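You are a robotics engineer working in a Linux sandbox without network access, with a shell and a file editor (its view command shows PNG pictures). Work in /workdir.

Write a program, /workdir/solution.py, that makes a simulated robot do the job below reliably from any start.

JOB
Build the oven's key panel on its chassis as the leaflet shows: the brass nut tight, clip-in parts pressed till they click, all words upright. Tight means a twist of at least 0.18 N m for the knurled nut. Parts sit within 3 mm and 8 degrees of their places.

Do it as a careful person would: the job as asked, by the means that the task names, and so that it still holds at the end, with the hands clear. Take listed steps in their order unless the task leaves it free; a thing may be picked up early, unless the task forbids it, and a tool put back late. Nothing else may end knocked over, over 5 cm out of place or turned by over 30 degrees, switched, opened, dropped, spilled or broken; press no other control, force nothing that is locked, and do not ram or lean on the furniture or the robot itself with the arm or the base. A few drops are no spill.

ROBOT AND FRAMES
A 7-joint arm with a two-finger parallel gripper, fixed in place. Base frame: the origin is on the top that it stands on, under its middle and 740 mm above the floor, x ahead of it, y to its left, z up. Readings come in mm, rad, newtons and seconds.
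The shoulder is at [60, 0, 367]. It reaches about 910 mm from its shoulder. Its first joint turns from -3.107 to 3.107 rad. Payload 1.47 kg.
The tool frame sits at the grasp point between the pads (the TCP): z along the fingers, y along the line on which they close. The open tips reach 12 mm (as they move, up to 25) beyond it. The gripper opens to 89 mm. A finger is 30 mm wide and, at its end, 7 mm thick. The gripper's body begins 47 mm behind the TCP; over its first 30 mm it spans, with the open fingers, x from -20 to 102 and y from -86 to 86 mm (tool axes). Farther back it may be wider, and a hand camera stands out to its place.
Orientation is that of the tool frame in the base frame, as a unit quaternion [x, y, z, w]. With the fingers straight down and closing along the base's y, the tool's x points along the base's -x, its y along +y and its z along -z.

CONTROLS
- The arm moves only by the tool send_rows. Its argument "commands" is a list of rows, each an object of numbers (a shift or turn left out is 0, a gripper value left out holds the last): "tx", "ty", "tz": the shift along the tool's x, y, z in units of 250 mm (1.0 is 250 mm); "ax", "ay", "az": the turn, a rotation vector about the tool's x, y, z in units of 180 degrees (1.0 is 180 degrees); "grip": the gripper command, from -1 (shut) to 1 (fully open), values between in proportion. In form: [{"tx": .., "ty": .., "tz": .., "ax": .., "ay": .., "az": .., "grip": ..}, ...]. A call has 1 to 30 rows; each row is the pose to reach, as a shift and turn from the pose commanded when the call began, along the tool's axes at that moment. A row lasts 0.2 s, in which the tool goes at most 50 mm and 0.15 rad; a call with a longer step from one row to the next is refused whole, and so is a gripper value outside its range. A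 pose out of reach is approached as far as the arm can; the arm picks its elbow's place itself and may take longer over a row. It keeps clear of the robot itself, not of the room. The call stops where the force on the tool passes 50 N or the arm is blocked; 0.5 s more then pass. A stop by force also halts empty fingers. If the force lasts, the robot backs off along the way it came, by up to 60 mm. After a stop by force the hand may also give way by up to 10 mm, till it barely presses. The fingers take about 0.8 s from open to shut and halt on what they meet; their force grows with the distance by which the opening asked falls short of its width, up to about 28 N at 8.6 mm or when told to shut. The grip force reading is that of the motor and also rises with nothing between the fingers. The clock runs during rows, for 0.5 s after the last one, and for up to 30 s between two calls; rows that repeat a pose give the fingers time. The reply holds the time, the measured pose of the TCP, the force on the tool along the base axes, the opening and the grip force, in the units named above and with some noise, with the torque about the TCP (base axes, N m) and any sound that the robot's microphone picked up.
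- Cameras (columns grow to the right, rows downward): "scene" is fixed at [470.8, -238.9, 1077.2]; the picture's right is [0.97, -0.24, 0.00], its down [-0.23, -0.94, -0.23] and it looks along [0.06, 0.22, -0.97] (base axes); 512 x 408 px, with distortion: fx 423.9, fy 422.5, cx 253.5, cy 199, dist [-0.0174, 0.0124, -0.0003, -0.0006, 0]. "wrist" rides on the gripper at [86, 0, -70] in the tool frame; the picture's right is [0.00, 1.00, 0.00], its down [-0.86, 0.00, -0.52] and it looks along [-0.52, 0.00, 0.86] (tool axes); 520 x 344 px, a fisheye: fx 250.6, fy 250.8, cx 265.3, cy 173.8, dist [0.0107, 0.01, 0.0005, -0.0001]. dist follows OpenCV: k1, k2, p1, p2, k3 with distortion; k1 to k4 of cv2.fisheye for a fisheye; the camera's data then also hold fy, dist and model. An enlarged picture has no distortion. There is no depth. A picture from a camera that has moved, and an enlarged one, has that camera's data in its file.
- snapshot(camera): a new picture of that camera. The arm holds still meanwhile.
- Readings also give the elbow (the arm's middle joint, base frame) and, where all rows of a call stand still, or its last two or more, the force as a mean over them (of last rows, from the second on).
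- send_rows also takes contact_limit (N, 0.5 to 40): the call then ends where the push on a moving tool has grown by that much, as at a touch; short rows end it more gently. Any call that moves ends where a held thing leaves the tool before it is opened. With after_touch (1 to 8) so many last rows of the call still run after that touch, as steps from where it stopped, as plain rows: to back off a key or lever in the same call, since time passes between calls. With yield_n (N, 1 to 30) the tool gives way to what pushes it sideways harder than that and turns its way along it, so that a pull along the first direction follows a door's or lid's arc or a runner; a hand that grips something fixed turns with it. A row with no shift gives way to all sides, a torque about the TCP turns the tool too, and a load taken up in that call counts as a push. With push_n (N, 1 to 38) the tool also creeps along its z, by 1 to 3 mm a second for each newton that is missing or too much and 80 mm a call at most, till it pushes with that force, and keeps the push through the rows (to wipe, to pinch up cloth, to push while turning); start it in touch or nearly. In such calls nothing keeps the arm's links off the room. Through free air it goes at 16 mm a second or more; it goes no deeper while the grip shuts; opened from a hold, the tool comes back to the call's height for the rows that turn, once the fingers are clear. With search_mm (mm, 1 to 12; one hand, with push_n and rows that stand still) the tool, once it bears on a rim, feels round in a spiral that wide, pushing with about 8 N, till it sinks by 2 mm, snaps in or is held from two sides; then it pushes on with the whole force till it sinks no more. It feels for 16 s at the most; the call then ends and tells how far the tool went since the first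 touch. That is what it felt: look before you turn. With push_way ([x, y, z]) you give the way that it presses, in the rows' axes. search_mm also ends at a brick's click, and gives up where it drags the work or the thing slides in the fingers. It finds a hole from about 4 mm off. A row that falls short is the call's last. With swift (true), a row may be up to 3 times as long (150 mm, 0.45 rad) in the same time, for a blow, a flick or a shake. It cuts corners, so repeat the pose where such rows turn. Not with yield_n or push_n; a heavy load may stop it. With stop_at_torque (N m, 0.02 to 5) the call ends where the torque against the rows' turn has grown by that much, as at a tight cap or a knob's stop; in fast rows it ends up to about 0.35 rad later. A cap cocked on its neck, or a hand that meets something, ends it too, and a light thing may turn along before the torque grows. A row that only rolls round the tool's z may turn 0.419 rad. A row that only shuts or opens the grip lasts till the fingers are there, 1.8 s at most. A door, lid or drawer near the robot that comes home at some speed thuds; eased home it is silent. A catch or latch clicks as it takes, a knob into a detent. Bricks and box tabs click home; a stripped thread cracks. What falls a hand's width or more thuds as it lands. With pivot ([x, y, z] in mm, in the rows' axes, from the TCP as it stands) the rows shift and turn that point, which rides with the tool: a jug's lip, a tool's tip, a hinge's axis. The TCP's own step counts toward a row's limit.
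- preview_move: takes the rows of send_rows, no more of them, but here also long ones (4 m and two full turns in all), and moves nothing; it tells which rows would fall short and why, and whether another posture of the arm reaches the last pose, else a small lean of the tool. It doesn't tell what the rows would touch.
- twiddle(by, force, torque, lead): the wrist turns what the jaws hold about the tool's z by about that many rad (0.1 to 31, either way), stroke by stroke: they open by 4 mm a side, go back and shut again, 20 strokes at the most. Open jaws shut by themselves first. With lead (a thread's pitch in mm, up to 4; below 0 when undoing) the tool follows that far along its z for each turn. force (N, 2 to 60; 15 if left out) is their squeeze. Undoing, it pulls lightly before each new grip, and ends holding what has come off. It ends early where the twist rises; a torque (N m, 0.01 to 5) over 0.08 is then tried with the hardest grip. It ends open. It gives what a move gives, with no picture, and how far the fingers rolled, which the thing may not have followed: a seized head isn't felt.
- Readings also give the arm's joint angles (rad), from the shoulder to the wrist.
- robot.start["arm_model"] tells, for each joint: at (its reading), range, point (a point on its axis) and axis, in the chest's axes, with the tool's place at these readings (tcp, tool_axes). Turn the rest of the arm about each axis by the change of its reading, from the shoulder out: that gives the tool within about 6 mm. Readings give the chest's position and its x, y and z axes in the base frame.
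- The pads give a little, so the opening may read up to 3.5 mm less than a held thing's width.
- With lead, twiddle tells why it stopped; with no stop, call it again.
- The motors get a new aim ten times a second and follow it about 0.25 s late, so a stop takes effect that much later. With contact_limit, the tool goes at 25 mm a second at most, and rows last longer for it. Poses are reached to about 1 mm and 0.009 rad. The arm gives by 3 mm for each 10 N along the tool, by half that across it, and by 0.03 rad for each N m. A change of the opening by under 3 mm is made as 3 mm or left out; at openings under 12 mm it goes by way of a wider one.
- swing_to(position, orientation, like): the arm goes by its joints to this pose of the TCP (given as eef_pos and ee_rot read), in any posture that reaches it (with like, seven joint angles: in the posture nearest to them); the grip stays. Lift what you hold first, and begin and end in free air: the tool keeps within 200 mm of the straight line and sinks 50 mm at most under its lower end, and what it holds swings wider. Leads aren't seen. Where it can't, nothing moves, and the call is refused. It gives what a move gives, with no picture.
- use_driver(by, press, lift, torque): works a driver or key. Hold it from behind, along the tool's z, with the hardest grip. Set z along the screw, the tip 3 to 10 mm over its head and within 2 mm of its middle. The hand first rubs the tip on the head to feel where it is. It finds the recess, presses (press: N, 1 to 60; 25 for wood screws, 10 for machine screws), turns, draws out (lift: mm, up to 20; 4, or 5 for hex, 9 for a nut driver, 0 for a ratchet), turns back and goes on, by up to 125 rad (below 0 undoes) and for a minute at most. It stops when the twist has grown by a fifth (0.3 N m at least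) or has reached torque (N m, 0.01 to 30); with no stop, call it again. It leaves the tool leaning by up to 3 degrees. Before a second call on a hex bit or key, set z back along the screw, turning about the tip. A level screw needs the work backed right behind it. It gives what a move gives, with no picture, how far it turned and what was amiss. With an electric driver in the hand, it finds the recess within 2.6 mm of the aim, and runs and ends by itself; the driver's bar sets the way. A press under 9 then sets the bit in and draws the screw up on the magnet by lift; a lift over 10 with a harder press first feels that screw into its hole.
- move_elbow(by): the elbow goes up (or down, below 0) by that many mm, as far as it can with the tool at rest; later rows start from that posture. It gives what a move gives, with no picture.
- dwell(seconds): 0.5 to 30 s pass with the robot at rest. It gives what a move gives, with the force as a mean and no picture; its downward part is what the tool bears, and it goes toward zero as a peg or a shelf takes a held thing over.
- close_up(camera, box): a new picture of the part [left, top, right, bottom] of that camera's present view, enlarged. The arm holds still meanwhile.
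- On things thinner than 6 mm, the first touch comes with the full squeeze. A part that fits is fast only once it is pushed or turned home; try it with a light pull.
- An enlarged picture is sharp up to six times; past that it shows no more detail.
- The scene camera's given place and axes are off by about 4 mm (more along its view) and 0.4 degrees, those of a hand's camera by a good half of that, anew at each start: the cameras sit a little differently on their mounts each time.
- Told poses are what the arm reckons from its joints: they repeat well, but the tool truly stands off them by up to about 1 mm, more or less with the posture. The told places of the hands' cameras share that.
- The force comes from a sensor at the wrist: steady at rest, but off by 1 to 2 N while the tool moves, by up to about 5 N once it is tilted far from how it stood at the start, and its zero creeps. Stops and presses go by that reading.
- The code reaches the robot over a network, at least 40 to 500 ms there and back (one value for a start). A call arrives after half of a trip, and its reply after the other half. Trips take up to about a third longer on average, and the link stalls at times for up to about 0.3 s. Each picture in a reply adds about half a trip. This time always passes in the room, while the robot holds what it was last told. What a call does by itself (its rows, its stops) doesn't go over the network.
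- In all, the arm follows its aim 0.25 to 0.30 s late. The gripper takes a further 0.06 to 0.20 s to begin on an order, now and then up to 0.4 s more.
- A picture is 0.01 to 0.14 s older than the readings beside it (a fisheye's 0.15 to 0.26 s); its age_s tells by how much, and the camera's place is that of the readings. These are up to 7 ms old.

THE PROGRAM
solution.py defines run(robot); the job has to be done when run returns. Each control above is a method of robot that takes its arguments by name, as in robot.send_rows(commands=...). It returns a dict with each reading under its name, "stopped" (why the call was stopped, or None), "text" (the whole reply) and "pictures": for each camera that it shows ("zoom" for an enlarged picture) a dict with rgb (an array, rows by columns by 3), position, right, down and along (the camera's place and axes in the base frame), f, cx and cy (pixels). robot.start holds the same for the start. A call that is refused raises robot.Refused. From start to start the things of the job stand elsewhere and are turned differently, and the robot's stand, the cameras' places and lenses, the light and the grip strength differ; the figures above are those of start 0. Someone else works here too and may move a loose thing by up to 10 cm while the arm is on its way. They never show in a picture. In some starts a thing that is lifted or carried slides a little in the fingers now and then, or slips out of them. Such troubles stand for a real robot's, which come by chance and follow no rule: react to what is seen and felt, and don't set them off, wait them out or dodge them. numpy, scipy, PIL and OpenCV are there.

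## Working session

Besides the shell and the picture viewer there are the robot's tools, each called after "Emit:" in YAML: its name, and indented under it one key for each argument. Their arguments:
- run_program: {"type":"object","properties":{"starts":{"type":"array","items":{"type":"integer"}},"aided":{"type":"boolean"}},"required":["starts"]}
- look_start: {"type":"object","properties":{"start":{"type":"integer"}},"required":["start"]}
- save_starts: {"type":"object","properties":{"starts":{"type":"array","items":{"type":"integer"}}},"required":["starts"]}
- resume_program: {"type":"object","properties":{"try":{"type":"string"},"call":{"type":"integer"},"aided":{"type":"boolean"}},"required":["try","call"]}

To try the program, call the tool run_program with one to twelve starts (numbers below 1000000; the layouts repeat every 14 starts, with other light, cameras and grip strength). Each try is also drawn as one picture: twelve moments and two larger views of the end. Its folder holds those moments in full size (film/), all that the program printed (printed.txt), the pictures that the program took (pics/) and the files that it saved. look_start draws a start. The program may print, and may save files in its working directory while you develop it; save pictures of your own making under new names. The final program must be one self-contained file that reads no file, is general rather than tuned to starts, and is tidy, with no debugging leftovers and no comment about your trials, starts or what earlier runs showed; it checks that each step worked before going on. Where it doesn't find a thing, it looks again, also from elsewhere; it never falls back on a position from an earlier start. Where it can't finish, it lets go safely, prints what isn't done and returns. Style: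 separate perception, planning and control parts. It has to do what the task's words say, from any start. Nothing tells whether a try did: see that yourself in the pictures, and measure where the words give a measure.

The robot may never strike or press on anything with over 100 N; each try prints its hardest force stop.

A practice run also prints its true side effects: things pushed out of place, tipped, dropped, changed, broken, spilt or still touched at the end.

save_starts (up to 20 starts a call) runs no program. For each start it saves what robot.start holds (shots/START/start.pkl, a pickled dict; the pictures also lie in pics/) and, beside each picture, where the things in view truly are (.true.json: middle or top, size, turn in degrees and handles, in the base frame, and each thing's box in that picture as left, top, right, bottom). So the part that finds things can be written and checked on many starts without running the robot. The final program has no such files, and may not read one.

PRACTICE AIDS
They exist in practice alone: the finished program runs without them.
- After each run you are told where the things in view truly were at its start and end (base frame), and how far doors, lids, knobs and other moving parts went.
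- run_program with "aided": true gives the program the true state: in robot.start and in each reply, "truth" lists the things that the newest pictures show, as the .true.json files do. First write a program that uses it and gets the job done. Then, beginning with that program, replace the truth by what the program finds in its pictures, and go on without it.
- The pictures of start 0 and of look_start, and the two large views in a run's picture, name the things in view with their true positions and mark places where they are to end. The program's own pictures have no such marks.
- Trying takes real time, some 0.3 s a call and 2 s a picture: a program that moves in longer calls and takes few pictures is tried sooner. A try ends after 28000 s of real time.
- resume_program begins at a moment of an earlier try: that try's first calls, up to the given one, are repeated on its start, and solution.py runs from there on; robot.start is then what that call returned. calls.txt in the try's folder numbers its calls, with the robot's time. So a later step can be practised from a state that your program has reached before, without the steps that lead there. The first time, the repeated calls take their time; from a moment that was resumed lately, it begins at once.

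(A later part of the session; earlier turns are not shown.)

Emit:
run_program:
  starts: [142,143,144,145,146,147,148,149,150,151,152,153]

```text
start 142: the program ran to its end; ended at 1040 s after 524 calls; force stops 0; side effects: none; picture: runs/043_start142/film.png
truly, at the start (base frame, mm): scale ring middle [778.0, 80.0, 4.0], turned -127.0 degrees; coil spring middle [592.0, -25.0, 7.0], turned 79.0 degrees; coil spring middle [265.0, -105.0, 7.0], turned -132.0 degrees; display board middle [482.0, 227.0, 8.0], turned 178.0 degrees; display cover middle [286.0, 65.0, 10.0], turned 6.0 degrees; switch board middle [240.0, 167.0, 6.0], turned 166.0 degrees; key frame middle [192.0, -24.0, 9.0], turned 30.0 degrees; thaw key cap middle [611.0, 153.0, 8.0], turned -15.0 degrees; power key cap middle [351.0, 142.0, 8.0], turned -144.0 degrees; timer key cap middle [637.0, -87.0, 8.0], turned 142.0 degrees; minus key cap middle [621.0, 23.0, 8.0], turned 112.0 degrees; plate key cap middle [760.0, 190.0, 8.0], turned 144.0 degrees; plus key cap middle [583.0, 71.0, 8.0], turned 140.0 degrees; round beeper middle [423.0, 17.0, 7.0], turned -10.0 degrees; knurled nut middle [772.0, -70.0, 5.0], turned 146.0 degrees; timer knob middle [678.0, 232.0, 11.0], turned 163.0 degrees
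truly, at the end (base frame, mm): scale ring middle [500.0, 23.0, 28.0], turned 143.0 degrees; display cover middle [500.0, 165.0, 34.0], turned 0.0 degrees; key frame middle [500.0, 97.0, 33.0], turned 180.0 degrees; thaw key cap middle [474.0, 112.0, 44.0], turned 0.0 degrees; power key cap middle [500.0, 112.0, 44.0], turned 180.0 degrees; timer key cap middle [526.0, 112.0, 44.0], turned 180.0 degrees; minus key cap middle [474.0, 83.0, 44.0], turned 180.0 degrees; plate key cap middle [500.0, 83.0, 44.0], turned 180.0 degrees; plus key cap middle [526.0, 83.0, 44.0], turned 180.0 degrees; round beeper middle [466.0, 49.0, 31.0], turned -10.0 degrees; timer knob middle [500.0, 23.0, 43.0], turned 88.0 degrees; stop key cap middle [475.0, -18.0, 33.0], turned 0.0 degrees; start key cap middle [525.0, -18.0, 33.0], turned 0.0 degrees; open button middle [500.0, -51.0, 33.0], turned 0.0 degrees; leaflet middle [453.0, 404.0, 133.0], turned 2.0 degrees
display board: its print can't be read
The key panel is built, with the nut tight and 15 clicks heard.

start 143: the program ran to its end; ended at 995 s after 508 calls; force stops 0; side effects: none; picture: runs/043_start143/film.png
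truly, at the start (base frame, mm): scale ring middle [636.0, 56.0, 4.0], turned -14.0 degrees; coil spring middle [330.0, 130.0, 7.0], turned -94.0 degrees; coil spring middle [528.0, 102.0, 7.0], turned -89.0 degrees; display board middle [167.0, -26.0, 8.0], turned -180.0 degrees; display cover middle [157.0, 258.0, 10.0], turned -77.0 degrees; switch board middle [162.0, 120.0, 6.0], turned -134.0 degrees; key frame middle [277.0, 253.0, 9.0], turned -63.0 degrees; thaw key cap middle [352.0, 198.0, 8.0], turned 34.0 degrees; power key cap middle [735.0, 52.0, 8.0], turned 42.0 degrees; timer key cap middle [605.0, 211.0, 8.0], turned -92.0 degrees; minus key cap middle [681.0, 183.0, 8.0], turned 17.0 degrees; plate key cap middle [438.0, 308.0, 8.0], turned -106.0 degrees; plus key cap middle [747.0, 160.0, 8.0], turned 15.0 degrees; round beeper middle [234.0, -45.0, 7.0], turned -156.0 degrees; knurled nut middle [754.0, 274.0, 5.0], turned -170.0 degrees; timer knob middle [574.0, -55.0, 11.0], turned -117.0 degrees
truly, at the end (base frame, mm): scale ring middle [450.0, 73.0, 28.0], turned -29.0 degrees; display cover middle [450.0, 215.0, 34.0], turned 180.0 degrees; key frame middle [450.0, 147.0, 33.0], turned 0.0 degrees; thaw key cap middle [424.0, 162.0, 44.0], turned 0.0 degrees; power key cap middle [450.0, 162.0, 44.0], turned 0.0 degrees; timer key cap middle [476.0, 162.0, 44.0], turned -180.0 degrees; minus key cap middle [424.0, 133.0, 44.0], turned 0.0 degrees; plate key cap middle [450.0, 133.0, 44.0], turned 0.0 degrees; plus key cap middle [476.0, 133.0, 44.0], turned 0.0 degrees; round beeper middle [416.0, 99.0, 31.0], turned -171.0 degrees; timer knob middle [450.0, 73.0, 43.0], turned -87.0 degrees; stop key cap middle [425.0, 32.0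, 33.0], turned 0.0 degrees; start key cap middle [475.0, 32.0, 33.0], turned 0.0 degrees; open button middle [450.0, -1.0, 33.0], turned 0.0 degrees; leaflet middle [441.0, 453.0, 133.0], turned -1.0 degrees
switch board: it is not where it was seen
right spring: it is not where it was seen
The key panel is built, with the nut tight and 15 clicks heard.

start 144: the program ran to its end; ended at 1093 s after 567 calls; force stops 0; side effects: none; picture: runs/043_start144/film.png
truly, at the start (base frame, mm): scale ring middle [305.0, -63.0, 4.0], turned -76.0 degrees; coil spring middle [408.0, 120.0, 7.0], turned 35.0 degrees; coil spring middle [277.0, -158.0, 7.0], turned -96.0 degrees; display board middle [323.0, 122.0, 8.0], turned -83.0 degrees; display cover middle [375.0, 16.0, 10.0], turned 179.0 degrees; switch board middle [177.0, 184.0, 6.0], turned -130.0 degrees; key frame middle [220.0, 39.0, 9.0], turned 97.0 degrees; thaw key cap middle [771.0, 2.0, 8.0], turned 77.0 degrees; power key cap middle [772.0, 57.0, 8.0], turned -110.0 degrees; timer key cap middle [847.0, 3.0, 8.0], turned -72.0 degrees; minus key cap middle [741.0, 163.0, 8.0], turned -131.0 degrees; plate key cap middle [800.0, -138.0, 8.0], turned -73.0 degrees; plus key cap middle [673.0, -152.0, 8.0], turned -141.0 degrees; round beeper middle [599.0, -62.0, 7.0], turned -109.0 degrees; knurled nut middle [583.0, 196.0, 5.0], turned -146.0 degrees; timer knob middle [680.0, -38.0, 11.0], turned 68.0 degrees
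truly, at the end (base frame, mm): scale ring middle [500.0, -27.0, 28.0], turned -136.0 degrees; display cover middle [500.0, 115.0, 34.0], turned -180.0 degrees; key frame middle [500.0, 47.0, 33.0], turned 0.0 degrees; thaw key cap middle [474.0, 62.0, 44.0], turned -180.0 degrees; power key cap middle [500.0, 62.0, 44.0], turned 0.0 degrees; timer key cap middle [526.0, 62.0, 44.0], turned -180.0 degrees; minus key cap middle [474.0, 33.0, 44.0], turned -180.0 degrees; plate key cap middle [500.0, 33.0, 44.0], turned -180.0 degrees; plus key cap middle [526.0, 33.0, 44.0], turned 180.0 degrees; round beeper middle [466.0, -1.0, 31.0], turned -124.0 degrees; timer knob middle [500.0, -27.0, 43.0], turned 99.0 degrees; stop key cap middle [475.0, -68.0, 33.0], turned 0.0 degrees; start key cap middle [525.0, -68.0, 33.0], turned 0.0 degrees; open button middle [500.0, -101.0, 33.0], turned 0.0 degrees; leaflet middle [510.0, 341.0, 133.0], turned -1.0 degrees
switch board: it is not where it was seen
switch board: it slipped out of the fingers
left spring: it slipped out of the fingers
orange cap: it slipped out of the fingers
STOP key: it slipped out of the fingers
The key panel is built, with the nut tight and 15 clicks heard.

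start 145: the program ran to its end; ended at 1084 s after 531 calls; force stops 0; side effects: none; picture: runs/043_start145/film.png
truly, at the start (base frame, mm): scale ring middle [748.0, -48.0, 4.0], turned 136.0 degrees; coil spring middle [157.0, -139.0, 7.0], turned -148.0 degrees; coil spring middle [541.0, -79.0, 7.0], turned 174.0 degrees; display board middle [180.0, 237.0, 8.0], turned -34.0 degrees; display cover middle [282.0, 19.0, 10.0], turned -174.0 degrees; switch board middle [252.0, 99.0, 6.0], turned -160.0 degrees; key frame middle [277.0, -87.0, 9.0], turned -127.0 degrees; thaw key cap middle [743.0, 16.0, 8.0], turned 121.0 degrees; power key cap middle [357.0, -132.0, 8.0], turned -145.0 degrees; timer key cap middle [588.0, -6.0, 8.0], turned 32.0 degrees; minus key cap middle [584.0, -49.0, 8.0], turned 164.0 degrees; plate key cap middle [333.0, 91.0, 8.0], turned -60.0 degrees; plus key cap middle [653.0, 42.0, 8.0], turned 95.0 degrees; round beeper middle [447.0, -183.0, 7.0], turned -2.0 degrees; knurled nut middle [596.0, 96.0, 5.0], turned 144.0 degrees; timer knob middle [841.0, -149.0, 11.0], turned 105.0 degrees
truly, at the end (base frame, mm): scale ring middle [450.0, -27.0, 28.0], turned 137.0 degrees; display cover middle [450.0, 115.0, 34.0], turned -180.0 degrees; key frame middle [450.0, 47.0, 33.0], turned -180.0 degrees; thaw key cap middle [424.0, 62.0, 44.0], turned 180.0 degrees; power key cap middle [450.0, 62.0, 44.0], turned -180.0 degrees; timer key cap middle [476.0, 62.0, 44.0], turned 0.0 degrees; minus key cap middle [424.0, 33.0, 44.0], turned 180.0 degrees; plate key cap middle [450.0, 33.0, 44.0], turned 0.0 degrees; plus key cap middle [476.0, 33.0, 44.0], turned -180.0 degrees; round beeper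 middle [416.0, -1.0, 31.0], turned 43.0 degrees; timer knob middle [450.0, -27.0, 43.0], turned 165.0 degrees; stop key cap middle [425.0, -68.0, 33.0], turned 0.0 degrees; start key cap middle [475.0, -68.0, 33.0], turned 0.0 degrees; open button middle [450.0, -101.0, 33.0], turned 0.0 degrees; leaflet middle [456.0, 333.0, 133.0], turned 8.0 degrees
key frame: it slid in the fingers
The key panel is built, with the nut tight and 15 clicks heard.

start 146: the program ran to its end; ended at 1117 s after 522 calls; force stops 0; side effects: none; picture: runs/043_start146/film.png
truly, at the start (base frame, mm): scale ring middle [598.0, -28.0, 4.0], turned 61.0 degrees; coil spring middle [324.0, 43.0, 7.0], turned 176.0 degrees; coil spring middle [173.0, 48.0, 7.0], turned -152.0 degrees; display board middle [457.0, 285.0, 8.0], turned 177.0 degrees; display cover middle [189.0, 179.0, 10.0], turned -135.0 degrees; switch board middle [301.0, 190.0, 6.0], turned 156.0 degrees; key frame middle [312.0, -29.0, 9.0], turned -148.0 degrees; thaw key cap middle [688.0, 110.0, 8.0], turned -44.0 degrees; power key cap middle [804.0, 299.0, 8.0], turned -93.0 degrees; timer key cap middle [599.0, 197.0, 8.0], turned -18.0 degrees; minus key cap middle [707.0, 56.0, 8.0], turned -112.0 degrees; plate key cap middle [804.0, 206.0, 8.0], turned -155.0 degrees; plus key cap middle [760.0, 97.0, 8.0], turned -129.0 degrees; round beeper middle [403.0, -80.0, 7.0], turned -180.0 degrees; knurled nut middle [559.0, 271.0, 5.0], turned 4.0 degrees; timer knob middle [708.0, 200.0, 11.0], turned -31.0 degrees
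truly, at the end (base frame, mm): scale ring middle [500.0, 73.0, 28.0], turned 31.0 degrees; display cover middle [500.0, 215.0, 34.0], turned 180.0 degrees; key frame middle [500.0, 147.0, 33.0], turned -180.0 degrees; thaw key cap middle [474.0, 161.0, 44.0], turned 0.0 degrees; power key cap middle [500.0, 161.0, 44.0], turned 0.0 degrees; timer key cap middle [526.0, 162.0, 44.0], turned 0.0 degrees; minus key cap middle [474.0, 132.0, 44.0], turned 0.0 degrees; plate key cap middle [500.0, 132.0, 44.0], turned -180.0 degrees; plus key cap middle [526.0, 132.0, 44.0], turned 180.0 degrees; round beeper middle [466.0, 99.0, 31.0], turned 135.0 degrees; timer knob middle [500.0, 73.0, 43.0], turned -16.0 degrees; stop key cap middle [475.0, 32.0, 33.0], turned 0.0 degrees; start key cap middle [525.0, 32.0, 33.0], turned 0.0 degrees; open button middle [500.0, -1.0, 33.0], turned 0.0 degrees; leaflet middle [427.0, 419.0, 133.0], turned 1.0 degrees
display board: it slipped out of the fingers
left spring: it slipped out of the fingers
white cap: it is not where it was seen
The key panel is built, with the nut tight and 15 clicks heard.

start 147: the program ran to its end; ended at 1313 s after 599 calls; force stops 0; side effects: none; picture: runs/043_start147/film.png
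truly, at the start (base frame, mm): scale ring middle [664.0, -10.0, 4.0], turned -110.0 degrees; coil spring middle [403.0, 161.0, 7.0], turned 172.0 degrees; coil spring middle [516.0, 227.0, 7.0], turned 101.0 degrees; display board middle [322.0, 6.0, 8.0], turned -40.0 degrees; display cover middle [264.0, 214.0, 10.0], turned 46.0 degrees; switch board middle [295.0, 111.0, 6.0], turned -80.0 degrees; key frame middle [174.0, -46.0, 9.0], turned 6.0 degrees; thaw key cap middle [765.0, 65.0, 8.0], turned -92.0 degrees; power key cap middle [589.0, -87.0, 8.0], turned 67.0 degrees; timer key cap middle [597.0, 123.0, 8.0], turned -32.0 degrees; minus key cap middle [755.0, 24.0, 8.0], turned -147.0 degrees; plate key cap middle [625.0, 49.0, 8.0], turned -18.0 degrees; plus key cap middle [400.0, 83.0, 8.0], turned 24.0 degrees; round beeper middle [275.0, -65.0, 7.0], turned 101.0 degrees; knurled nut middle [745.0, 154.0, 5.0], turned -169.0 degrees; timer knob middle [682.0, 152.0, 11.0], turned 179.0 degrees
truly, at the end (base frame, mm): scale ring middle [500.0, 23.0, 28.0], turned -125.0 degrees; display cover middle [500.0, 165.0, 34.0], turned 0.0 degrees; key frame middle [500.0, 97.0, 33.0], turned 180.0 degrees; thaw key cap middle [474.0, 112.0, 44.0], turned 0.0 degrees; power key cap middle [500.0, 112.0, 44.0], turned 180.0 degrees; timer key cap middle [526.0, 112.0, 44.0], turned 0.0 degrees; minus key cap middle [474.0, 83.0, 44.0], turned -180.0 degrees; plate key cap middle [500.0, 83.0, 44.0], turned 0.0 degrees; plus key cap middle [526.0, 83.0, 44.0], turned -180.0 degrees; round beeper middle [466.0, 49.0, 31.0], turned 131.0 degrees; timer knob middle [500.0, 23.0, 43.0], turned 120.0 degrees; stop key cap middle [475.0, -18.0, 33.0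], turned 0.0 degrees; start key cap middle [525.0, -18.0, 33.0], turned 0.0 degrees; open button middle [500.0, -51.0, 33.0], turned 0.0 degrees; leaflet middle [420.0, 399.0, 133.0], turned 6.0 degrees
switch board: it slipped out of the fingers
black cap: it is not where it was seen
black cap: the jaws did not get it
black cap: the jaws did not get it
OPEN key: it slipped out of the fingers
The key panel is built, with the nut tight and 15 clicks heard.

start 148: the program ran to its end; ended at 970 s after 476 calls; force stops 0; side effects: none; picture: runs/043_start148/film.png
truly, at the start (base frame, mm): scale ring middle [861.0, 30.0, 4.0], turned 84.0 degrees; coil spring middle [598.0, 247.0, 7.0], turned -44.0 degrees; coil spring middle [242.0, 66.0, 7.0], turned -180.0 degrees; display board middle [410.0, 32.0, 8.0], turned -113.0 degrees; display cover middle [222.0, 147.0, 10.0], turned -6.0 degrees; switch board middle [379.0, -65.0, 6.0], turned -127.0 degrees; key frame middle [217.0, 268.0, 9.0], turned -148.0 degrees; thaw key cap middle [502.0, 245.0, 8.0], turned 13.0 degrees; power key cap middle [748.0, 100.0, 8.0], turned 105.0 degrees; timer key cap middle [642.0, 278.0, 8.0], turned -24.0 degrees; minus key cap middle [822.0, 127.0, 8.0], turned -17.0 degrees; plate key cap middle [676.0, -60.0, 8.0], turned 85.0 degrees; plus key cap middle [775.0, 25.0, 8.0], turned -155.0 degrees; round beeper middle [353.0, -133.0, 7.0], turned 16.0 degrees; knurled nut middle [711.0, 42.0, 5.0], turned 32.0 degrees; timer knob middle [660.0, 117.0, 11.0], turned 70.0 degrees
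truly, at the end (base frame, mm): scale ring middle [550.0, 23.0, 28.0], turned 8.0 degrees; display cover middle [550.0, 165.0, 34.0], turned 0.0 degrees; key frame middle [550.0, 97.0, 33.0], turned 180.0 degrees; thaw key cap middle [524.0, 112.0, 44.0], turned 0.0 degrees; power key cap middle [550.0, 112.0, 44.0], turned -180.0 degrees; timer key cap middle [576.0, 112.0, 44.0], turned 0.0 degrees; minus key cap middle [524.0, 83.0, 44.0], turned 0.0 degrees; plate key cap middle [550.0, 83.0, 44.0], turned -180.0 degrees; plus key cap middle [576.0, 83.0, 44.0], turned 0.0 degrees; round beeper middle [516.0, 49.0, 31.0], turned 136.0 degrees; timer knob middle [550.0, 23.0, 43.0], turned 41.0 degrees; stop key cap middle [525.0, -18.0, 33.0], turned 0.0 degrees; start key cap middle [575.0, -18.0, 33.0], turned 0.0 degrees; open button middle [550.0, -51.0, 33.0], turned 0.0 degrees; leaflet middle [525.0, 414.0, 133.0], turned 2.0 degrees
switch board: it is not where it was seen
The key panel is built, with the nut tight and 15 clicks heard.

start 149: the program ran to its end; ended at 1022 s after 472 calls; force stops 0; side effects: none; picture: runs/043_start149/film.png
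truly, at the start (base frame, mm): scale ring middle [742.0, 180.0, 4.0], turned 160.0 degrees; coil spring middle [214.0, 212.0, 7.0], turned -117.0 degrees; coil spring middle [294.0, 61.0, 7.0], turned 71.0 degrees; display board middle [380.0, 216.0, 8.0], turned -18.0 degrees; display cover middle [242.0, 291.0, 10.0], turned 14.0 degrees; switch board middle [413.0, 124.0, 6.0], turned 55.0 degrees; key frame middle [285.0, 162.0, 9.0], turned -99.0 degrees; thaw key cap middle [774.0, -23.0, 8.0], turned 48.0 degrees; power key cap middle [436.0, -42.0, 8.0], turned -42.0 degrees; timer key cap middle [568.0, -47.0, 8.0], turned -71.0 degrees; minus key cap middle [813.0, 27.0, 8.0], turned 88.0 degrees; plate key cap middle [772.0, 301.0, 8.0], turned 168.0 degrees; plus key cap middle [726.0, -9.0, 8.0], turned -169.0 degrees; round beeper middle [489.0, 269.0, 7.0], turned 169.0 degrees; knurled nut middle [821.0, 167.0, 5.0], turned -43.0 degrees; timer knob middle [741.0, 55.0, 11.0], turned -76.0 degrees
truly, at the end (base frame, mm): scale ring middle [550.0, 73.0, 28.0], turned 40.0 degrees; display cover middle [550.0, 215.0, 34.0], turned 0.0 degrees; key frame middle [550.0, 147.0, 33.0], turned 180.0 degrees; thaw key cap middle [524.0, 162.0, 44.0], turned 0.0 degrees; power key cap middle [550.0, 162.0, 44.0], turned 0.0 degrees; timer key cap middle [576.0, 162.0, 44.0], turned 0.0 degrees; minus key cap middle [524.0, 133.0, 44.0], turned 180.0 degrees; plate key cap middle [550.0, 133.0, 44.0], turned -180.0 degrees; plus key cap middle [576.0, 133.0, 44.0], turned -180.0 degrees; round beeper middle [516.0, 99.0, 31.0], turned 79.0 degrees; timer knob middle [550.0, 73.0, 43.0], turned -151.0 degrees; stop key cap middle [525.0, 32.0, 33.0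], turned 0.0 degrees; start key cap middle [575.0, 32.0, 33.0], turned 0.0 degrees; open button middle [550.0, -1.0, 33.0], turned 0.0 degrees; leaflet middle [526.0, 444.0, 133.0], turned -2.0 degrees
The key panel is built, with the nut tight and 15 clicks heard.

start 150: the program ran to its end; ended at 1189 s after 593 calls; force stops 0; side effects: none; picture: runs/043_start150/film.png
truly, at the start (base frame, mm): scale ring middle [598.0, 277.0, 4.0], turned 169.0 degrees; display board middle [637.0, 52.0, 8.0], turned 119.0 degrees; display cover middle [893.0, 62.0, 10.0], turned 99.0 degrees; switch board middle [837.0, 214.0, 6.0], turned -106.0 degrees; key frame middle [718.0, 177.0, 9.0], turned 171.0 degrees; thaw key cap middle [219.0, 109.0, 8.0], turned -179.0 degrees; power key cap middle [221.0, 232.0, 8.0], turned -72.0 degrees; timer key cap middle [401.0, 55.0, 8.0], turned -101.0 degrees; minus key cap middle [371.0, 159.0, 8.0], turned 55.0 degrees; plate key cap middle [236.0, 184.0, 8.0], turned -9.0 degrees; plus key cap middle [281.0, 103.0, 8.0], turned -13.0 degrees; round beeper middle [764.0, 95.0, 7.0], turned -163.0 degrees; knurled nut middle [324.0, 241.0, 5.0], turned -59.0 degrees; timer knob middle [150.0, 252.0, 11.0], turned 9.0 degrees; stop key cap middle [298.0, -34.0, 9.0], turned -115.0 degrees; start key cap middle [174.0, 198.0, 9.0], turned 8.0 degrees
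truly, at the end (base frame, mm): scale ring middle [500.0, 177.0, 28.0], turned -71.0 degrees; display cover middle [500.0, 35.0, 34.0], turned 0.0 degrees; key frame middle [500.0, 103.0, 33.0], turned 180.0 degrees; thaw key cap middle [526.0, 88.0, 44.0], turned 180.0 degrees; power key cap middle [500.0, 88.0, 44.0], turned 180.0 degrees; timer key cap middle [474.0, 88.0, 44.0], turned 180.0 degrees; minus key cap middle [526.0, 117.0, 44.0], turned 0.0 degrees; plate key cap middle [500.0, 117.0, 44.0], turned 0.0 degrees; plus key cap middle [474.0, 117.0, 44.0], turned 0.0 degrees; round beeper middle [534.0, 151.0, 31.0], turned -133.0 degrees; timer knob middle [500.0, 177.0, 43.0], turned -81.0 degrees; stop key cap middle [525.0, 218.0, 33.0], turned 180.0 degrees; start key cap middle [475.0, 218.0, 33.0], turned 180.0 degrees; open button middle [500.0, 251.0, 33.0], turned 180.0 degrees; leaflet middle [622.0, -157.0, 133.0], turned 177.0 degrees
display board: it is not where it was seen
display board: it slid in the fingers
display board: it slipped out of the fingers
scale ring: it slid in the fingers
right spring: it slid in the fingers
display cover: it slipped out of the fingers
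STOP key: it slipped out of the fingers
The key panel is built, with the nut tight and 15 clicks heard.

start 151: the program ran to its end; ended at 1119 s after 452 calls; force stops 0; side effects: none; picture: runs/043_start151/film.png
truly, at the start (base frame, mm): scale ring middle [853.0, -190.0, 4.0], turned 0.0 degrees; coil spring middle [224.0, -150.0, 7.0], turned -128.0 degrees; coil spring middle [189.0, -288.0, 7.0], turned 120.0 degrees; display board middle [91.0, -253.0, 8.0], turned -109.0 degrees; display cover middle [272.0, -92.0, 10.0], turned -171.0 degrees; switch board middle [418.0, -373.0, 6.0], turned 82.0 degrees; key frame middle [267.0, -211.0, 9.0], turned -175.0 degrees; thaw key cap middle [784.0, -299.0, 8.0], turned -22.0 degrees; power key cap middle [700.0, -266.0, 8.0], turned -84.0 degrees; timer key cap middle [469.0, -24.0, 8.0], turned -151.0 degrees; minus key cap middle [664.0, -53.0, 8.0], turned 83.0 degrees; plate key cap middle [529.0, -132.0, 8.0], turned 89.0 degrees; plus key cap middle [703.0, -159.0, 8.0], turned -92.0 degrees; round beeper middle [672.0, -329.0, 7.0], turned 57.0 degrees; knurled nut middle [791.0, -248.0, 5.0], turned -97.0 degrees; timer knob middle [584.0, -163.0, 11.0], turned -135.0 degrees
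truly, at the end (base frame, mm): scale ring middle [890.0, -231.0, 4.0], turned 0.0 degrees; coil spring middle [189.0, -288.0, 7.0], turned 120.0 degrees; display cover middle [272.0, -92.0, 10.0], turned -171.0 degrees; switch board middle [450.0, -153.0, 30.0], turned 180.0 degrees; key frame middle [267.0, -211.0, 9.0], turned -175.0 degrees; thaw key cap middle [784.0, -299.0, 8.0], turned -22.0 degrees; power key cap middle [700.0, -266.0, 8.0], turned -84.0 degrees; minus key cap middle [664.0, -53.0, 8.0], turned 83.0 degrees; plus key cap middle [703.0, -159.0, 8.0], turned -92.0 degrees; round beeper middle [416.0, -201.0, 31.0], turned 73.0 degrees; knurled nut middle [791.0, -248.0, 5.0], turned -97.0 degrees; timer knob middle [584.0, -163.0, 11.0], turned -135.0 degrees; start key cap middle [650.0, -256.0, 9.0], turned -123.0 degrees; open button middle [352.0, -81.0, 9.0], turned -74.0 degrees; key layout card middle [825.0, 61.0, 89.0], turned 3.0 degrees
scale ring: it is not where it was seen
scale ring: no way to take it was found
scale ring: no way to take it was found
scale ring: no way to take it was found
scale ring: no way to take it was found
scale ring: no way to take it was found
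scale ring: no way to take it was found
scale ring: no way to take it was found
scale ring: no way to take it was found
Stopped: the scale ring could not be fitted
Not done: scale ring, left spring, right spring, knurled nut, key frame, display cover, blue cap, orange cap, yellow cap, white cap, purple cap, black cap, START key, STOP key, OPEN key, timer knob

start 152: the program ran to its end; ended at 1058 s after 514 calls; force stops 0; side effects: none; picture: runs/043_start152/film.png
truly, at the start (base frame, mm): scale ring middle [867.0, 112.0, 4.0], turned -121.0 degrees; coil spring middle [259.0, 270.0, 7.0], turned 33.0 degrees; coil spring middle [515.0, -55.0, 7.0], turned -174.0 degrees; display board middle [247.0, 66.0, 8.0], turned -57.0 degrees; display cover middle [354.0, 256.0, 10.0], turned -38.0 degrees; switch board middle [353.0, 66.0, 6.0], turned 177.0 degrees; key frame middle [211.0, -45.0, 9.0], turned -77.0 degrees; thaw key cap middle [639.0, 165.0, 8.0], turned 132.0 degrees; power key cap middle [599.0, 33.0, 8.0], turned 15.0 degrees; timer key cap middle [607.0, -73.0, 8.0], turned -173.0 degrees; minus key cap middle [656.0, 293.0, 8.0], turned 173.0 degrees; plate key cap middle [750.0, 290.0, 8.0], turned -132.0 degrees; plus key cap middle [687.0, -46.0, 8.0], turned 52.0 degrees; round beeper middle [151.0, 29.0, 7.0], turned -157.0 degrees; knurled nut middle [689.0, 33.0, 5.0], turned 12.0 degrees; timer knob middle [716.0, 147.0, 11.0], turned -171.0 degrees
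truly, at the end (base frame, mm): scale ring middle [500.0, 73.0, 28.0], turned 158.0 degrees; display cover middle [500.0, 215.0, 34.0], turned 0.0 degrees; key frame middle [500.0, 147.0, 33.0], turned -180.0 degrees; thaw key cap middle [474.0, 162.0, 44.0], turned 180.0 degrees; power key cap middle [500.0, 162.0, 44.0], turned 0.0 degrees; timer key cap middle [526.0, 162.0, 44.0], turned 180.0 degrees; minus key cap middle [474.0, 133.0, 44.0], turned -180.0 degrees; plate key cap middle [500.0, 133.0, 44.0], turned 180.0 degrees; plus key cap middle [526.0, 133.0, 44.0], turned 0.0 degrees; round beeper middle [466.0, 99.0, 31.0], turned 67.0 degrees; timer knob middle [500.0, 73.0, 43.0], turned 159.0 degrees; stop key cap middle [475.0, 32.0, 33.0], turned 0.0 degrees; start key cap middle [525.0, 32.0, 33.0], turned 0.0 degrees; open button middle [500.0, -1.0, 33.0], turned 0.0 degrees; leaflet middle [507.0, 453.0, 133.0], turned -4.0 degrees
display board: it is not where it was seen
key frame: it slipped out of the fingers
display cover: it slid in the fingers
The key panel is built, with the nut tight and 15 clicks heard.

start 153: the program ran to its end; ended at 1006 s after 466 calls; force stops 0; side effects: none; picture: runs/043_start153/film.png
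truly, at the start (base frame, mm): scale ring middle [701.0, -116.0, 4.0], turned 91.0 degrees; coil spring middle [181.0, 13.0, 7.0], turned -69.0 degrees; coil spring middle [432.0, 59.0, 7.0], turned 102.0 degrees; display board middle [392.0, 186.0, 8.0], turned 48.0 degrees; display cover middle [250.0, 232.0, 10.0], turned 34.0 degrees; switch board middle [516.0, -122.0, 6.0], turned -152.0 degrees; key frame middle [325.0, 95.0, 9.0], turned -10.0 degrees; thaw key cap middle [657.0, 133.0, 8.0], turned -175.0 degrees; power key cap middle [742.0, 180.0, 8.0], turned 87.0 degrees; timer key cap middle [726.0, 9.0, 8.0], turned -152.0 degrees; minus key cap middle [878.0, 32.0, 8.0], turned -31.0 degrees; plate key cap middle [811.0, 33.0, 8.0], turned -106.0 degrees; plus key cap middle [738.0, -31.0, 8.0], turned -15.0 degrees; round beeper middle [647.0, 50.0, 7.0], turned 60.0 degrees; knurled nut middle [843.0, 179.0, 5.0], turned -66.0 degrees; timer knob middle [660.0, -23.0, 11.0], turned -78.0 degrees
truly, at the end (base frame, mm): scale ring middle [550.0, 23.0, 28.0], turned 31.0 degrees; display cover middle [550.0, 165.0, 34.0], turned 0.0 degrees; key frame middle [550.0, 97.0, 33.0], turned 0.0 degrees; thaw key cap middle [524.0, 111.0, 44.0], turned 180.0 degrees; power key cap middle [550.0, 112.0, 44.0], turned 180.0 degrees; timer key cap middle [576.0, 111.0, 44.0], turned -180.0 degrees; minus key cap middle [524.0, 82.0, 44.0], turned 0.0 degrees; plate key cap middle [550.0, 82.0, 44.0], turned 0.0 degrees; plus key cap middle [576.0, 82.0, 44.0], turned 0.0 degrees; round beeper middle [516.0, 49.0, 31.0], turned 75.0 degrees; timer knob middle [550.0, 23.0, 43.0], turned -108.0 degrees; stop key cap middle [525.0, -18.0, 33.0], turned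 0.0 degrees; start key cap middle [575.0, -18.0, 33.0], turned 0.0 degrees; open button middle [550.0, -51.0, 33.0], turned 0.0 degrees; leaflet middle [555.0, 387.0, 133.0], turned 1.0 degrees
orange cap: its print can't be read
The key panel is built, with the nut tight and 15 clicks heard.
```

View /workdir/runs/043_start151/film.png

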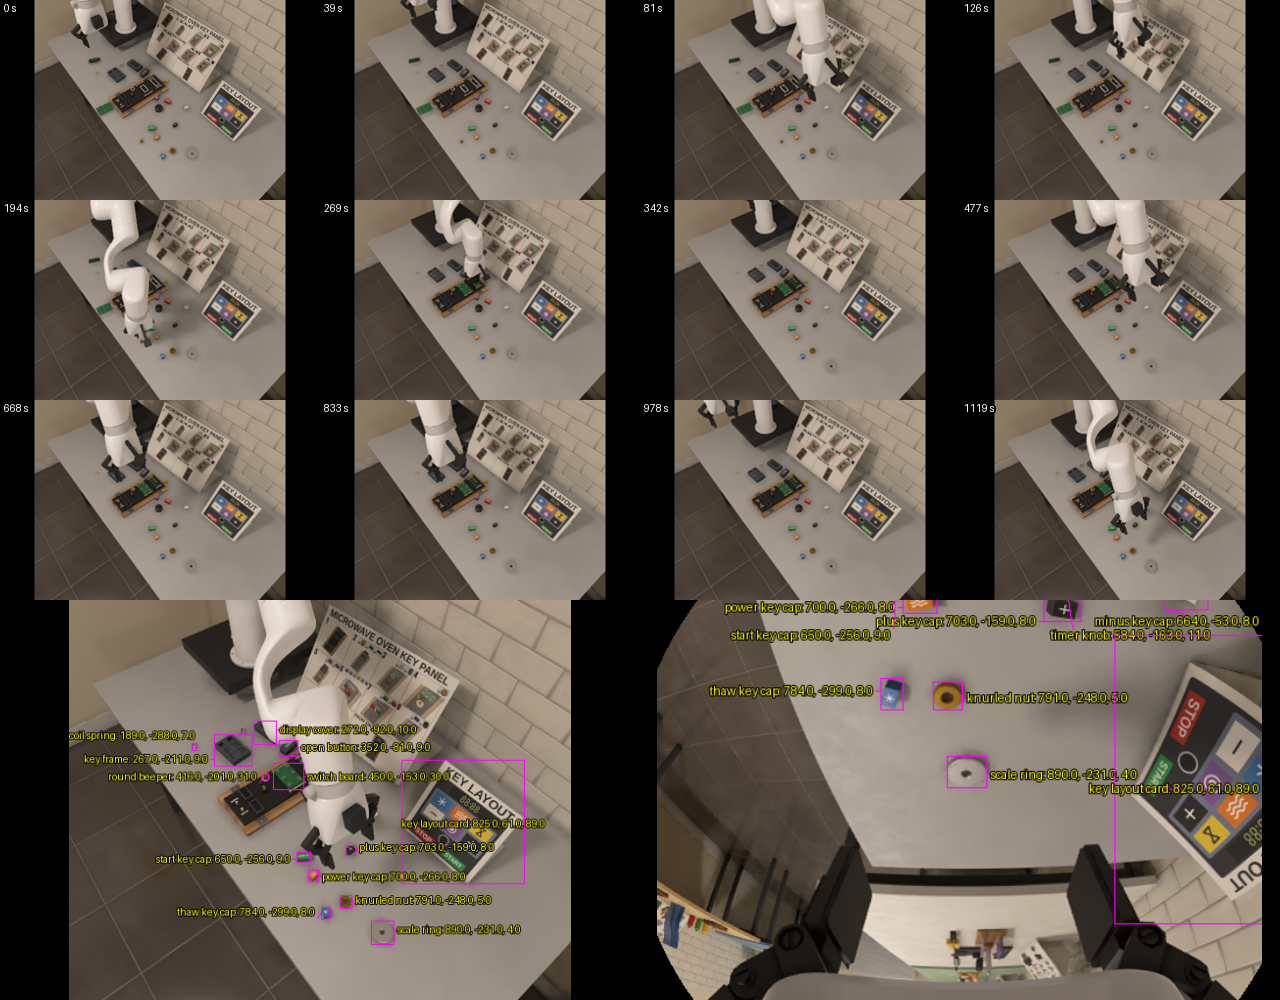

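```bash
cd /workdir && cat src/50_kinematics.py && cat src/70_arm.py && tail -40 runs/043_start151/calls.txt | cut -c1-200
```

```text
# =============================================================================
# Planning: what the arm reaches, what the hand would meet, and how to take a part
# =============================================================================

class Kinematics:
    """The arm's joints, from the model that the robot gives at the start."""

    # Joint angles to start from, the joint that keeps its angle, and how near to the robot and how far it is of use.
    # The first posture has the elbow up. Two turn the wrist outward, which lets the hand come close to the robot's
    # stand, two swing the elbow aside, and the last stretches the arm out with a straight wrist.
    POSTURES = [((0, 0.4, 0, 2.0, 0, 0.8, 0), 2, (0, 1000)),
                ((0, 0.4, 0, 2.9, 2.5, 0.1, 0), 4, (0, 330)), ((0, 0.4, 0, 2.9, -2.5, 0.1, 0), 4, (0, 330)),
                ((0, 0.4, 0.7, 2.0, 0, 0.8, 0), 2, (0, 760)), ((0, 0.4, -0.7, 2.0, 0, 0.8, 0), 2, (0, 760)),
                ((0, 1.3, 0, 1.1, 0, 0.0, 0), 4, (760, 1000))]

    def __init__(self, start):
        model = start["arm_model"]
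        chest = pose(start["chest position"])
        chest[:3, :3] = np.transpose(start["chest axes"])
        self.zero, self.limits = np.array(model["at"]), np.array(model["range"])
        self.points, self.axes = apply(chest, model["point"]), unit(model["axis"]) @ chest[:3, :3].T
        self.tool = pose(apply(chest, model["tcp"]))
        self.tool[:3, :3] = chest[:3, :3] @ Rotation.from_matrix(np.transpose(model["tool_axes"])).as_matrix()

    def forward(self, joints):
        """Tool poses, joint points and joint axes for rows of joint angles."""
        T = np.tile(np.eye(4), (len(joints), 1, 1))
        points, axes = [], []
        for point, axis, angle in zip(self.points, self.axes, (joints - self.zero).T):
            points.append(T[:, :3, :3] @ point + T[:, :3, 3])
            axes.append(T[:, :3, :3] @ axis)
            step = np.tile(np.eye(4), (len(joints), 1, 1))
            step[:, :3, :3] = Rotation.from_rotvec(angle[:, None] * axis).as_matrix()
            step[:, :3, 3] = point - step[:, :3, :3] @ point
            T = T @ step
        return T @ self.tool, np.stack(points, 1), np.stack(axes, 1)

    def solve(self, goals, posture=0):
        """Joint angles for tool poses in one of the postures, and whether each is reached with something to spare."""
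        goals = np.reshape(goals, (-1, 4, 4))
        wrist = goals[:, :3, 3] - 200 * goals[:, :3, 2] - self.points[0]
        seed, kept, _ = self.POSTURES[posture]
        joints = np.tile(np.array(seed, float), (len(goals), 1))
        azimuth = np.arctan2(wrist[:, 1], wrist[:, 0])
        joints[:, 0] = azimuth - 0.7 * joints[:, 2]
        joints[:, 6] = wrap(azimuth - joints[:, 4] - np.arctan2(goals[:, 1, 1], goals[:, 0, 1]) + np.pi / 2)
        joints, within = self.follow(goals, joints, kept)
        return joints, within & (np.abs(joints[:, 1] - seed[1]) < (0.6 if kept == 4 else 1.6))

    def follow(self, goals, joints, kept=None):
        """Like solve, but from given joint angles."""
        joints, free = joints.copy(), np.arange(7) != kept
        for _ in range(30):
            tools, points, axes = self.forward(joints)
            turn = Rotation.from_matrix(goals[:, :3, :3] @ tools[:, :3, :3].transpose(0, 2, 1)).as_rotvec()
            miss = np.c_[goals[:, :3, 3] - tools[:, :3, 3], 300 * turn]
            if np.abs(miss).max() < 0.05:
                break
            slopes = np.concatenate([np.cross(axes, tools[:, None, :3, 3] - points), 300 * axes], 2)[:, free]
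            damped = slopes @ slopes.transpose(0, 2, 1) + 100 * np.eye(free.sum())
            step = np.linalg.solve(damped, slopes @ miss[..., None])[..., 0]
            joints[:, free] += step / np.maximum(np.abs(step).max(1, keepdims=True) / 0.5, 1)
        joints[:, 6] = wrap(joints[:, 6])
        shoulder, elbow, wrist = points[:, 1], points[:, 3], points[:, 5]
        length = lambda v: np.linalg.norm(v, axis=1)
        spare = length(elbow - shoulder) + length(wrist - elbow) - length(wrist - shoulder)
        within = ((joints > self.limits[:, 0] + 0.08) & (joints < self.limits[:, 1] - 0.08)).all(1)
        return joints, within & (length(miss) < 1.0) & (spare > 5)

    def trace(self, path, joints):
        """Joint angles along a path of tool poses, each step with the least motion; None where the arm can't follow."""
        rows = [joints]
        for goal in path:
            (angles,), (within,) = self.follow(goal[None], rows[-1][None])
            if not within or np.abs(angles - rows[-1]).max() > 0.6:
                return None
            rows.append(angles)
        return np.array(rows[1:])


# =============================================================================
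# Control: the arm
# =============================================================================

class Setback(Exception):
    """A step did not go as planned; it may be tried again."""


class Impasse(Exception):
    """The job can't be taken further."""


class Arm:
    """The robot's controls, with a record of the commanded pose that rows start from."""

    # How far the tool gives for each newton, along the axes outward from the robot, sideways and up.
    GIVE = np.array([[0.64, 0, 0.28], [0, 0.6, 0], [0.28, 0, 0.53]])

    def __init__(self, robot):
        self.robot, self.reading = robot, robot.start
        self.kinematics = Kinematics(robot.start)
        self.aim = self.tool
        self.lens = View(robot.start["pictures"]["wrist"])
        self.mount = inverse(self.tool) @ self.lens.told
        self.correction = np.eye(4)
        self.tare = np.zeros(3)
        self.heard = []            # sounds since this was last cleared
        self.sounds = Counter()    # all sounds: a clip snaps as it takes and pops as it comes open

    @property
    def tool(self):
        return pose(self.reading["eef_pos"], Rotation.from_quat(self.reading["ee_rot"]).as_rotvec())

    @property
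    def opening(self):
        return self.reading["opening"]

    @property
    def joints(self):
        return np.array(self.reading["joint angles"])

    @property
    def force(self):
        return np.array(self.reading["wrist_force"]) - self.tare

    def call(self, control, **arguments):
        try:
            reply = getattr(self.robot, control)(**arguments)
        except self.robot.Refused as refusal:
            raise Setback(f"{control} was refused: {refusal}") from None
        if "eef_pos" in reply:
            self.reading = reply
        sounds = re.findall(r"\w+", " ".join(re.findall(r"heard: (.*)", reply["text"])))
        self.heard += sounds
        self.sounds.update(sounds)
        return reply

    def poses(self, goals, step):
        """Poses that lead in short straight steps from the commanded one through the goals."""
        for here, goal in zip((self.aim, *goals), goals):
            change = inverse(here) @ goal
            shift, turn = change[:3, 3], turn_of(change)
            count = int(max(1, np.ceil(np.linalg.norm(shift) / step), np.ceil(np.linalg.norm(turn) / 0.14)))
            yield from (here @ pose(shift * k / count, turn * k / count) for k in range(1, count + 1))

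    def row(self, goal, opening):
        change = inverse(self.aim) @ goal
        values = np.r_[change[:3, 3] / 250, turn_of(change) / np.pi]
        row = dict(zip(("tx", "ty", "tz", "ax", "ay", "az"), values.tolist()))
        return row if opening is None else dict(row, grip=float(np.clip(2 * opening / FULL_OPENING - 1, -1, 1)))

    def move(self, *goals, opening=None, step=45.0, hold=0, **options):
        """Go through the goals, or stay, while the jaws go to an opening; returns whether the tool got there."""
        poses = list(self.poses(goals or (self.aim,), step))
        poses += poses[-1:] * hold
        for first in range(0, len(poses), 30):
            some = poses[first:first + 30]
            reply = self.call("send_rows", commands=[self.row(goal, opening) for goal in some], **options)
            if reply["stopped"] or "out of reach" in reply["text"]:
                self.aim = self.tool
                return False
            self.aim = some[-1]
        return True

    def feel(self, goal):
        """Go slowly towards a pose; returns whether the tool touched something on the way."""
        self.tare = np.array(self.reading["wrist_force"])
        return not self.move(goal, step=2.0, contact_limit=4)

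    def press(self, force):
        """Bear straight down on what the tool touches with about this force, and with none sideways."""
        x, y = self.tool[:2, 3] - self.kinematics.points[0, :2]
        axes = flat_pose(0, 0, 0, np.arctan2(y, x))[:3, :3]
        self.move(shifted(self.aim, axes @ self.GIVE @ axes.T @ (self.force - force * UP)), step=1.6, hold=1)

    def swing(self, joints):
        """Go by the joints, in a straight line; in shorter legs or by rows where the robot refuses the whole way."""
        for _ in range(12):
            start = self.joints
            whole = np.abs(joints - start).max()
            shares = [1.0] + [share for share in (0.5, 0.25, 0.7, 0.35, 0.12) if whole > 0.4]
            gone = next((share for share in shares if self.leg(start + share * (joints - start))), None)
            if gone is None:
                gone = min(0.4 / whole, 1.0)
                tools = self.kinematics.forward(np.linspace(start, start + gone * (joints - start), 6))[0]
                if not self.move(*tools[1:], step=25):
                    break
            if gone == 1.0:
                return
        raise Setback("the arm found no way there")

    def leg(self, joints):
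        """One swing; returns False where the robot refuses it."""
        goal = self.kinematics.forward(joints[None])[0][0]
        try:
            reply = self.call("swing_to", position=goal[:3, 3].tolist(), like=joints.tolist(),
                              orientation=Rotation.from_matrix(goal[:3, :3]).as_quat().tolist())
        except Setback:
            return False
        self.aim = self.tool if reply["stopped"] else goal
        if reply["stopped"]:
            raise Setback(f"the arm was stopped on its way: {reply['stopped']}")
        return True

    def camera_at(self, position, yaw, pitch):
        """The tool pose that puts the hand camera at a place; the angles are in degrees."""
        turn = tool_pose((0, 0, 0), np.radians(yaw), np.radians(pitch))
        return shifted(turn, np.array(position) - apply(turn, self.mount[:3, 3]))

    def camera_on(self, point, distance, yaw, pitch):
        """The tool pose that aims the hand camera at a point."""
        along = (self.camera_at(point, yaw, pitch) @ self.mount)[:3, 2]
        return self.camera_at(point - distance * along, yaw, pitch)

    def rest(self):
        self.call("dwell", seconds=0.5)

    def look(self, points=None):
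        """A picture from the hand camera: the whole view, or an enlargement that holds these points."""
        if points is None:
            picture = self.call("snapshot", camera="wrist")["pictures"]["wrist"]
        else:
            pixels = self.lens.pixels(apply(inverse(self.tool @ self.mount @ self.correction), points))
            middle, half = (pixels.max(0) + pixels.min(0)) / 2, np.maximum(np.ptp(pixels, axis=0) / 2, 40)
            middle = np.clip(middle, 20, self.lens.size - 20)
            box = np.r_[np.maximum(middle - half, 0), np.minimum(middle + half, self.lens.size - 1)]
            reply = self.call("close_up", camera="wrist", box=[int(value) for value in np.round(box)])
            picture = reply["pictures"]["zoom"]
        return View(picture, self.correction, [(finger_shape(self.opening), self.tool)])
413 1015.5 s close_up
414 1019.4 s close_up
415 1022.2 s send_rows
416 1025.2 s swing_to
417 1026.5 s dwell
418 1026.7 s close_up
419 1030.5 s swing_to
420 1031.7 s dwell
421 1031.9 s close_up
422 1038.6 s swing_to
423 1040.1 s dwell
424 1040.3 s close_up
425 1048.2 s send_rows
426 1053.1 s swing_to
427 1054.3 s dwell
428 1054.5 s close_up
429 1056.3 s close_up
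430 1063.2 s swing_to
431 1064.4 s dwell
432 1064.6 s close_up
433 1067.5 s close_up
434 1075.7 s swing_to
435 1077.0 s dwell
436 1077.2 s close_up
437 1080.3 s close_up
438 1086.7 s swing_to
439 1087.9 s dwell
440 1088.1 s close_up
441 1091.2 s close_up
442 1093.2 s send_rows
443 1096.3 s swing_to
444 1097.5 s dwell
445 1097.8 s close_up
446 1101.4 s swing_to
447 1102.6 s dwell
448 1102.8 s close_up
449 1109.6 s swing_to
450 1110.8 s dwell
451 1111.0 s close_up
452 1118.8 s send_rows
```

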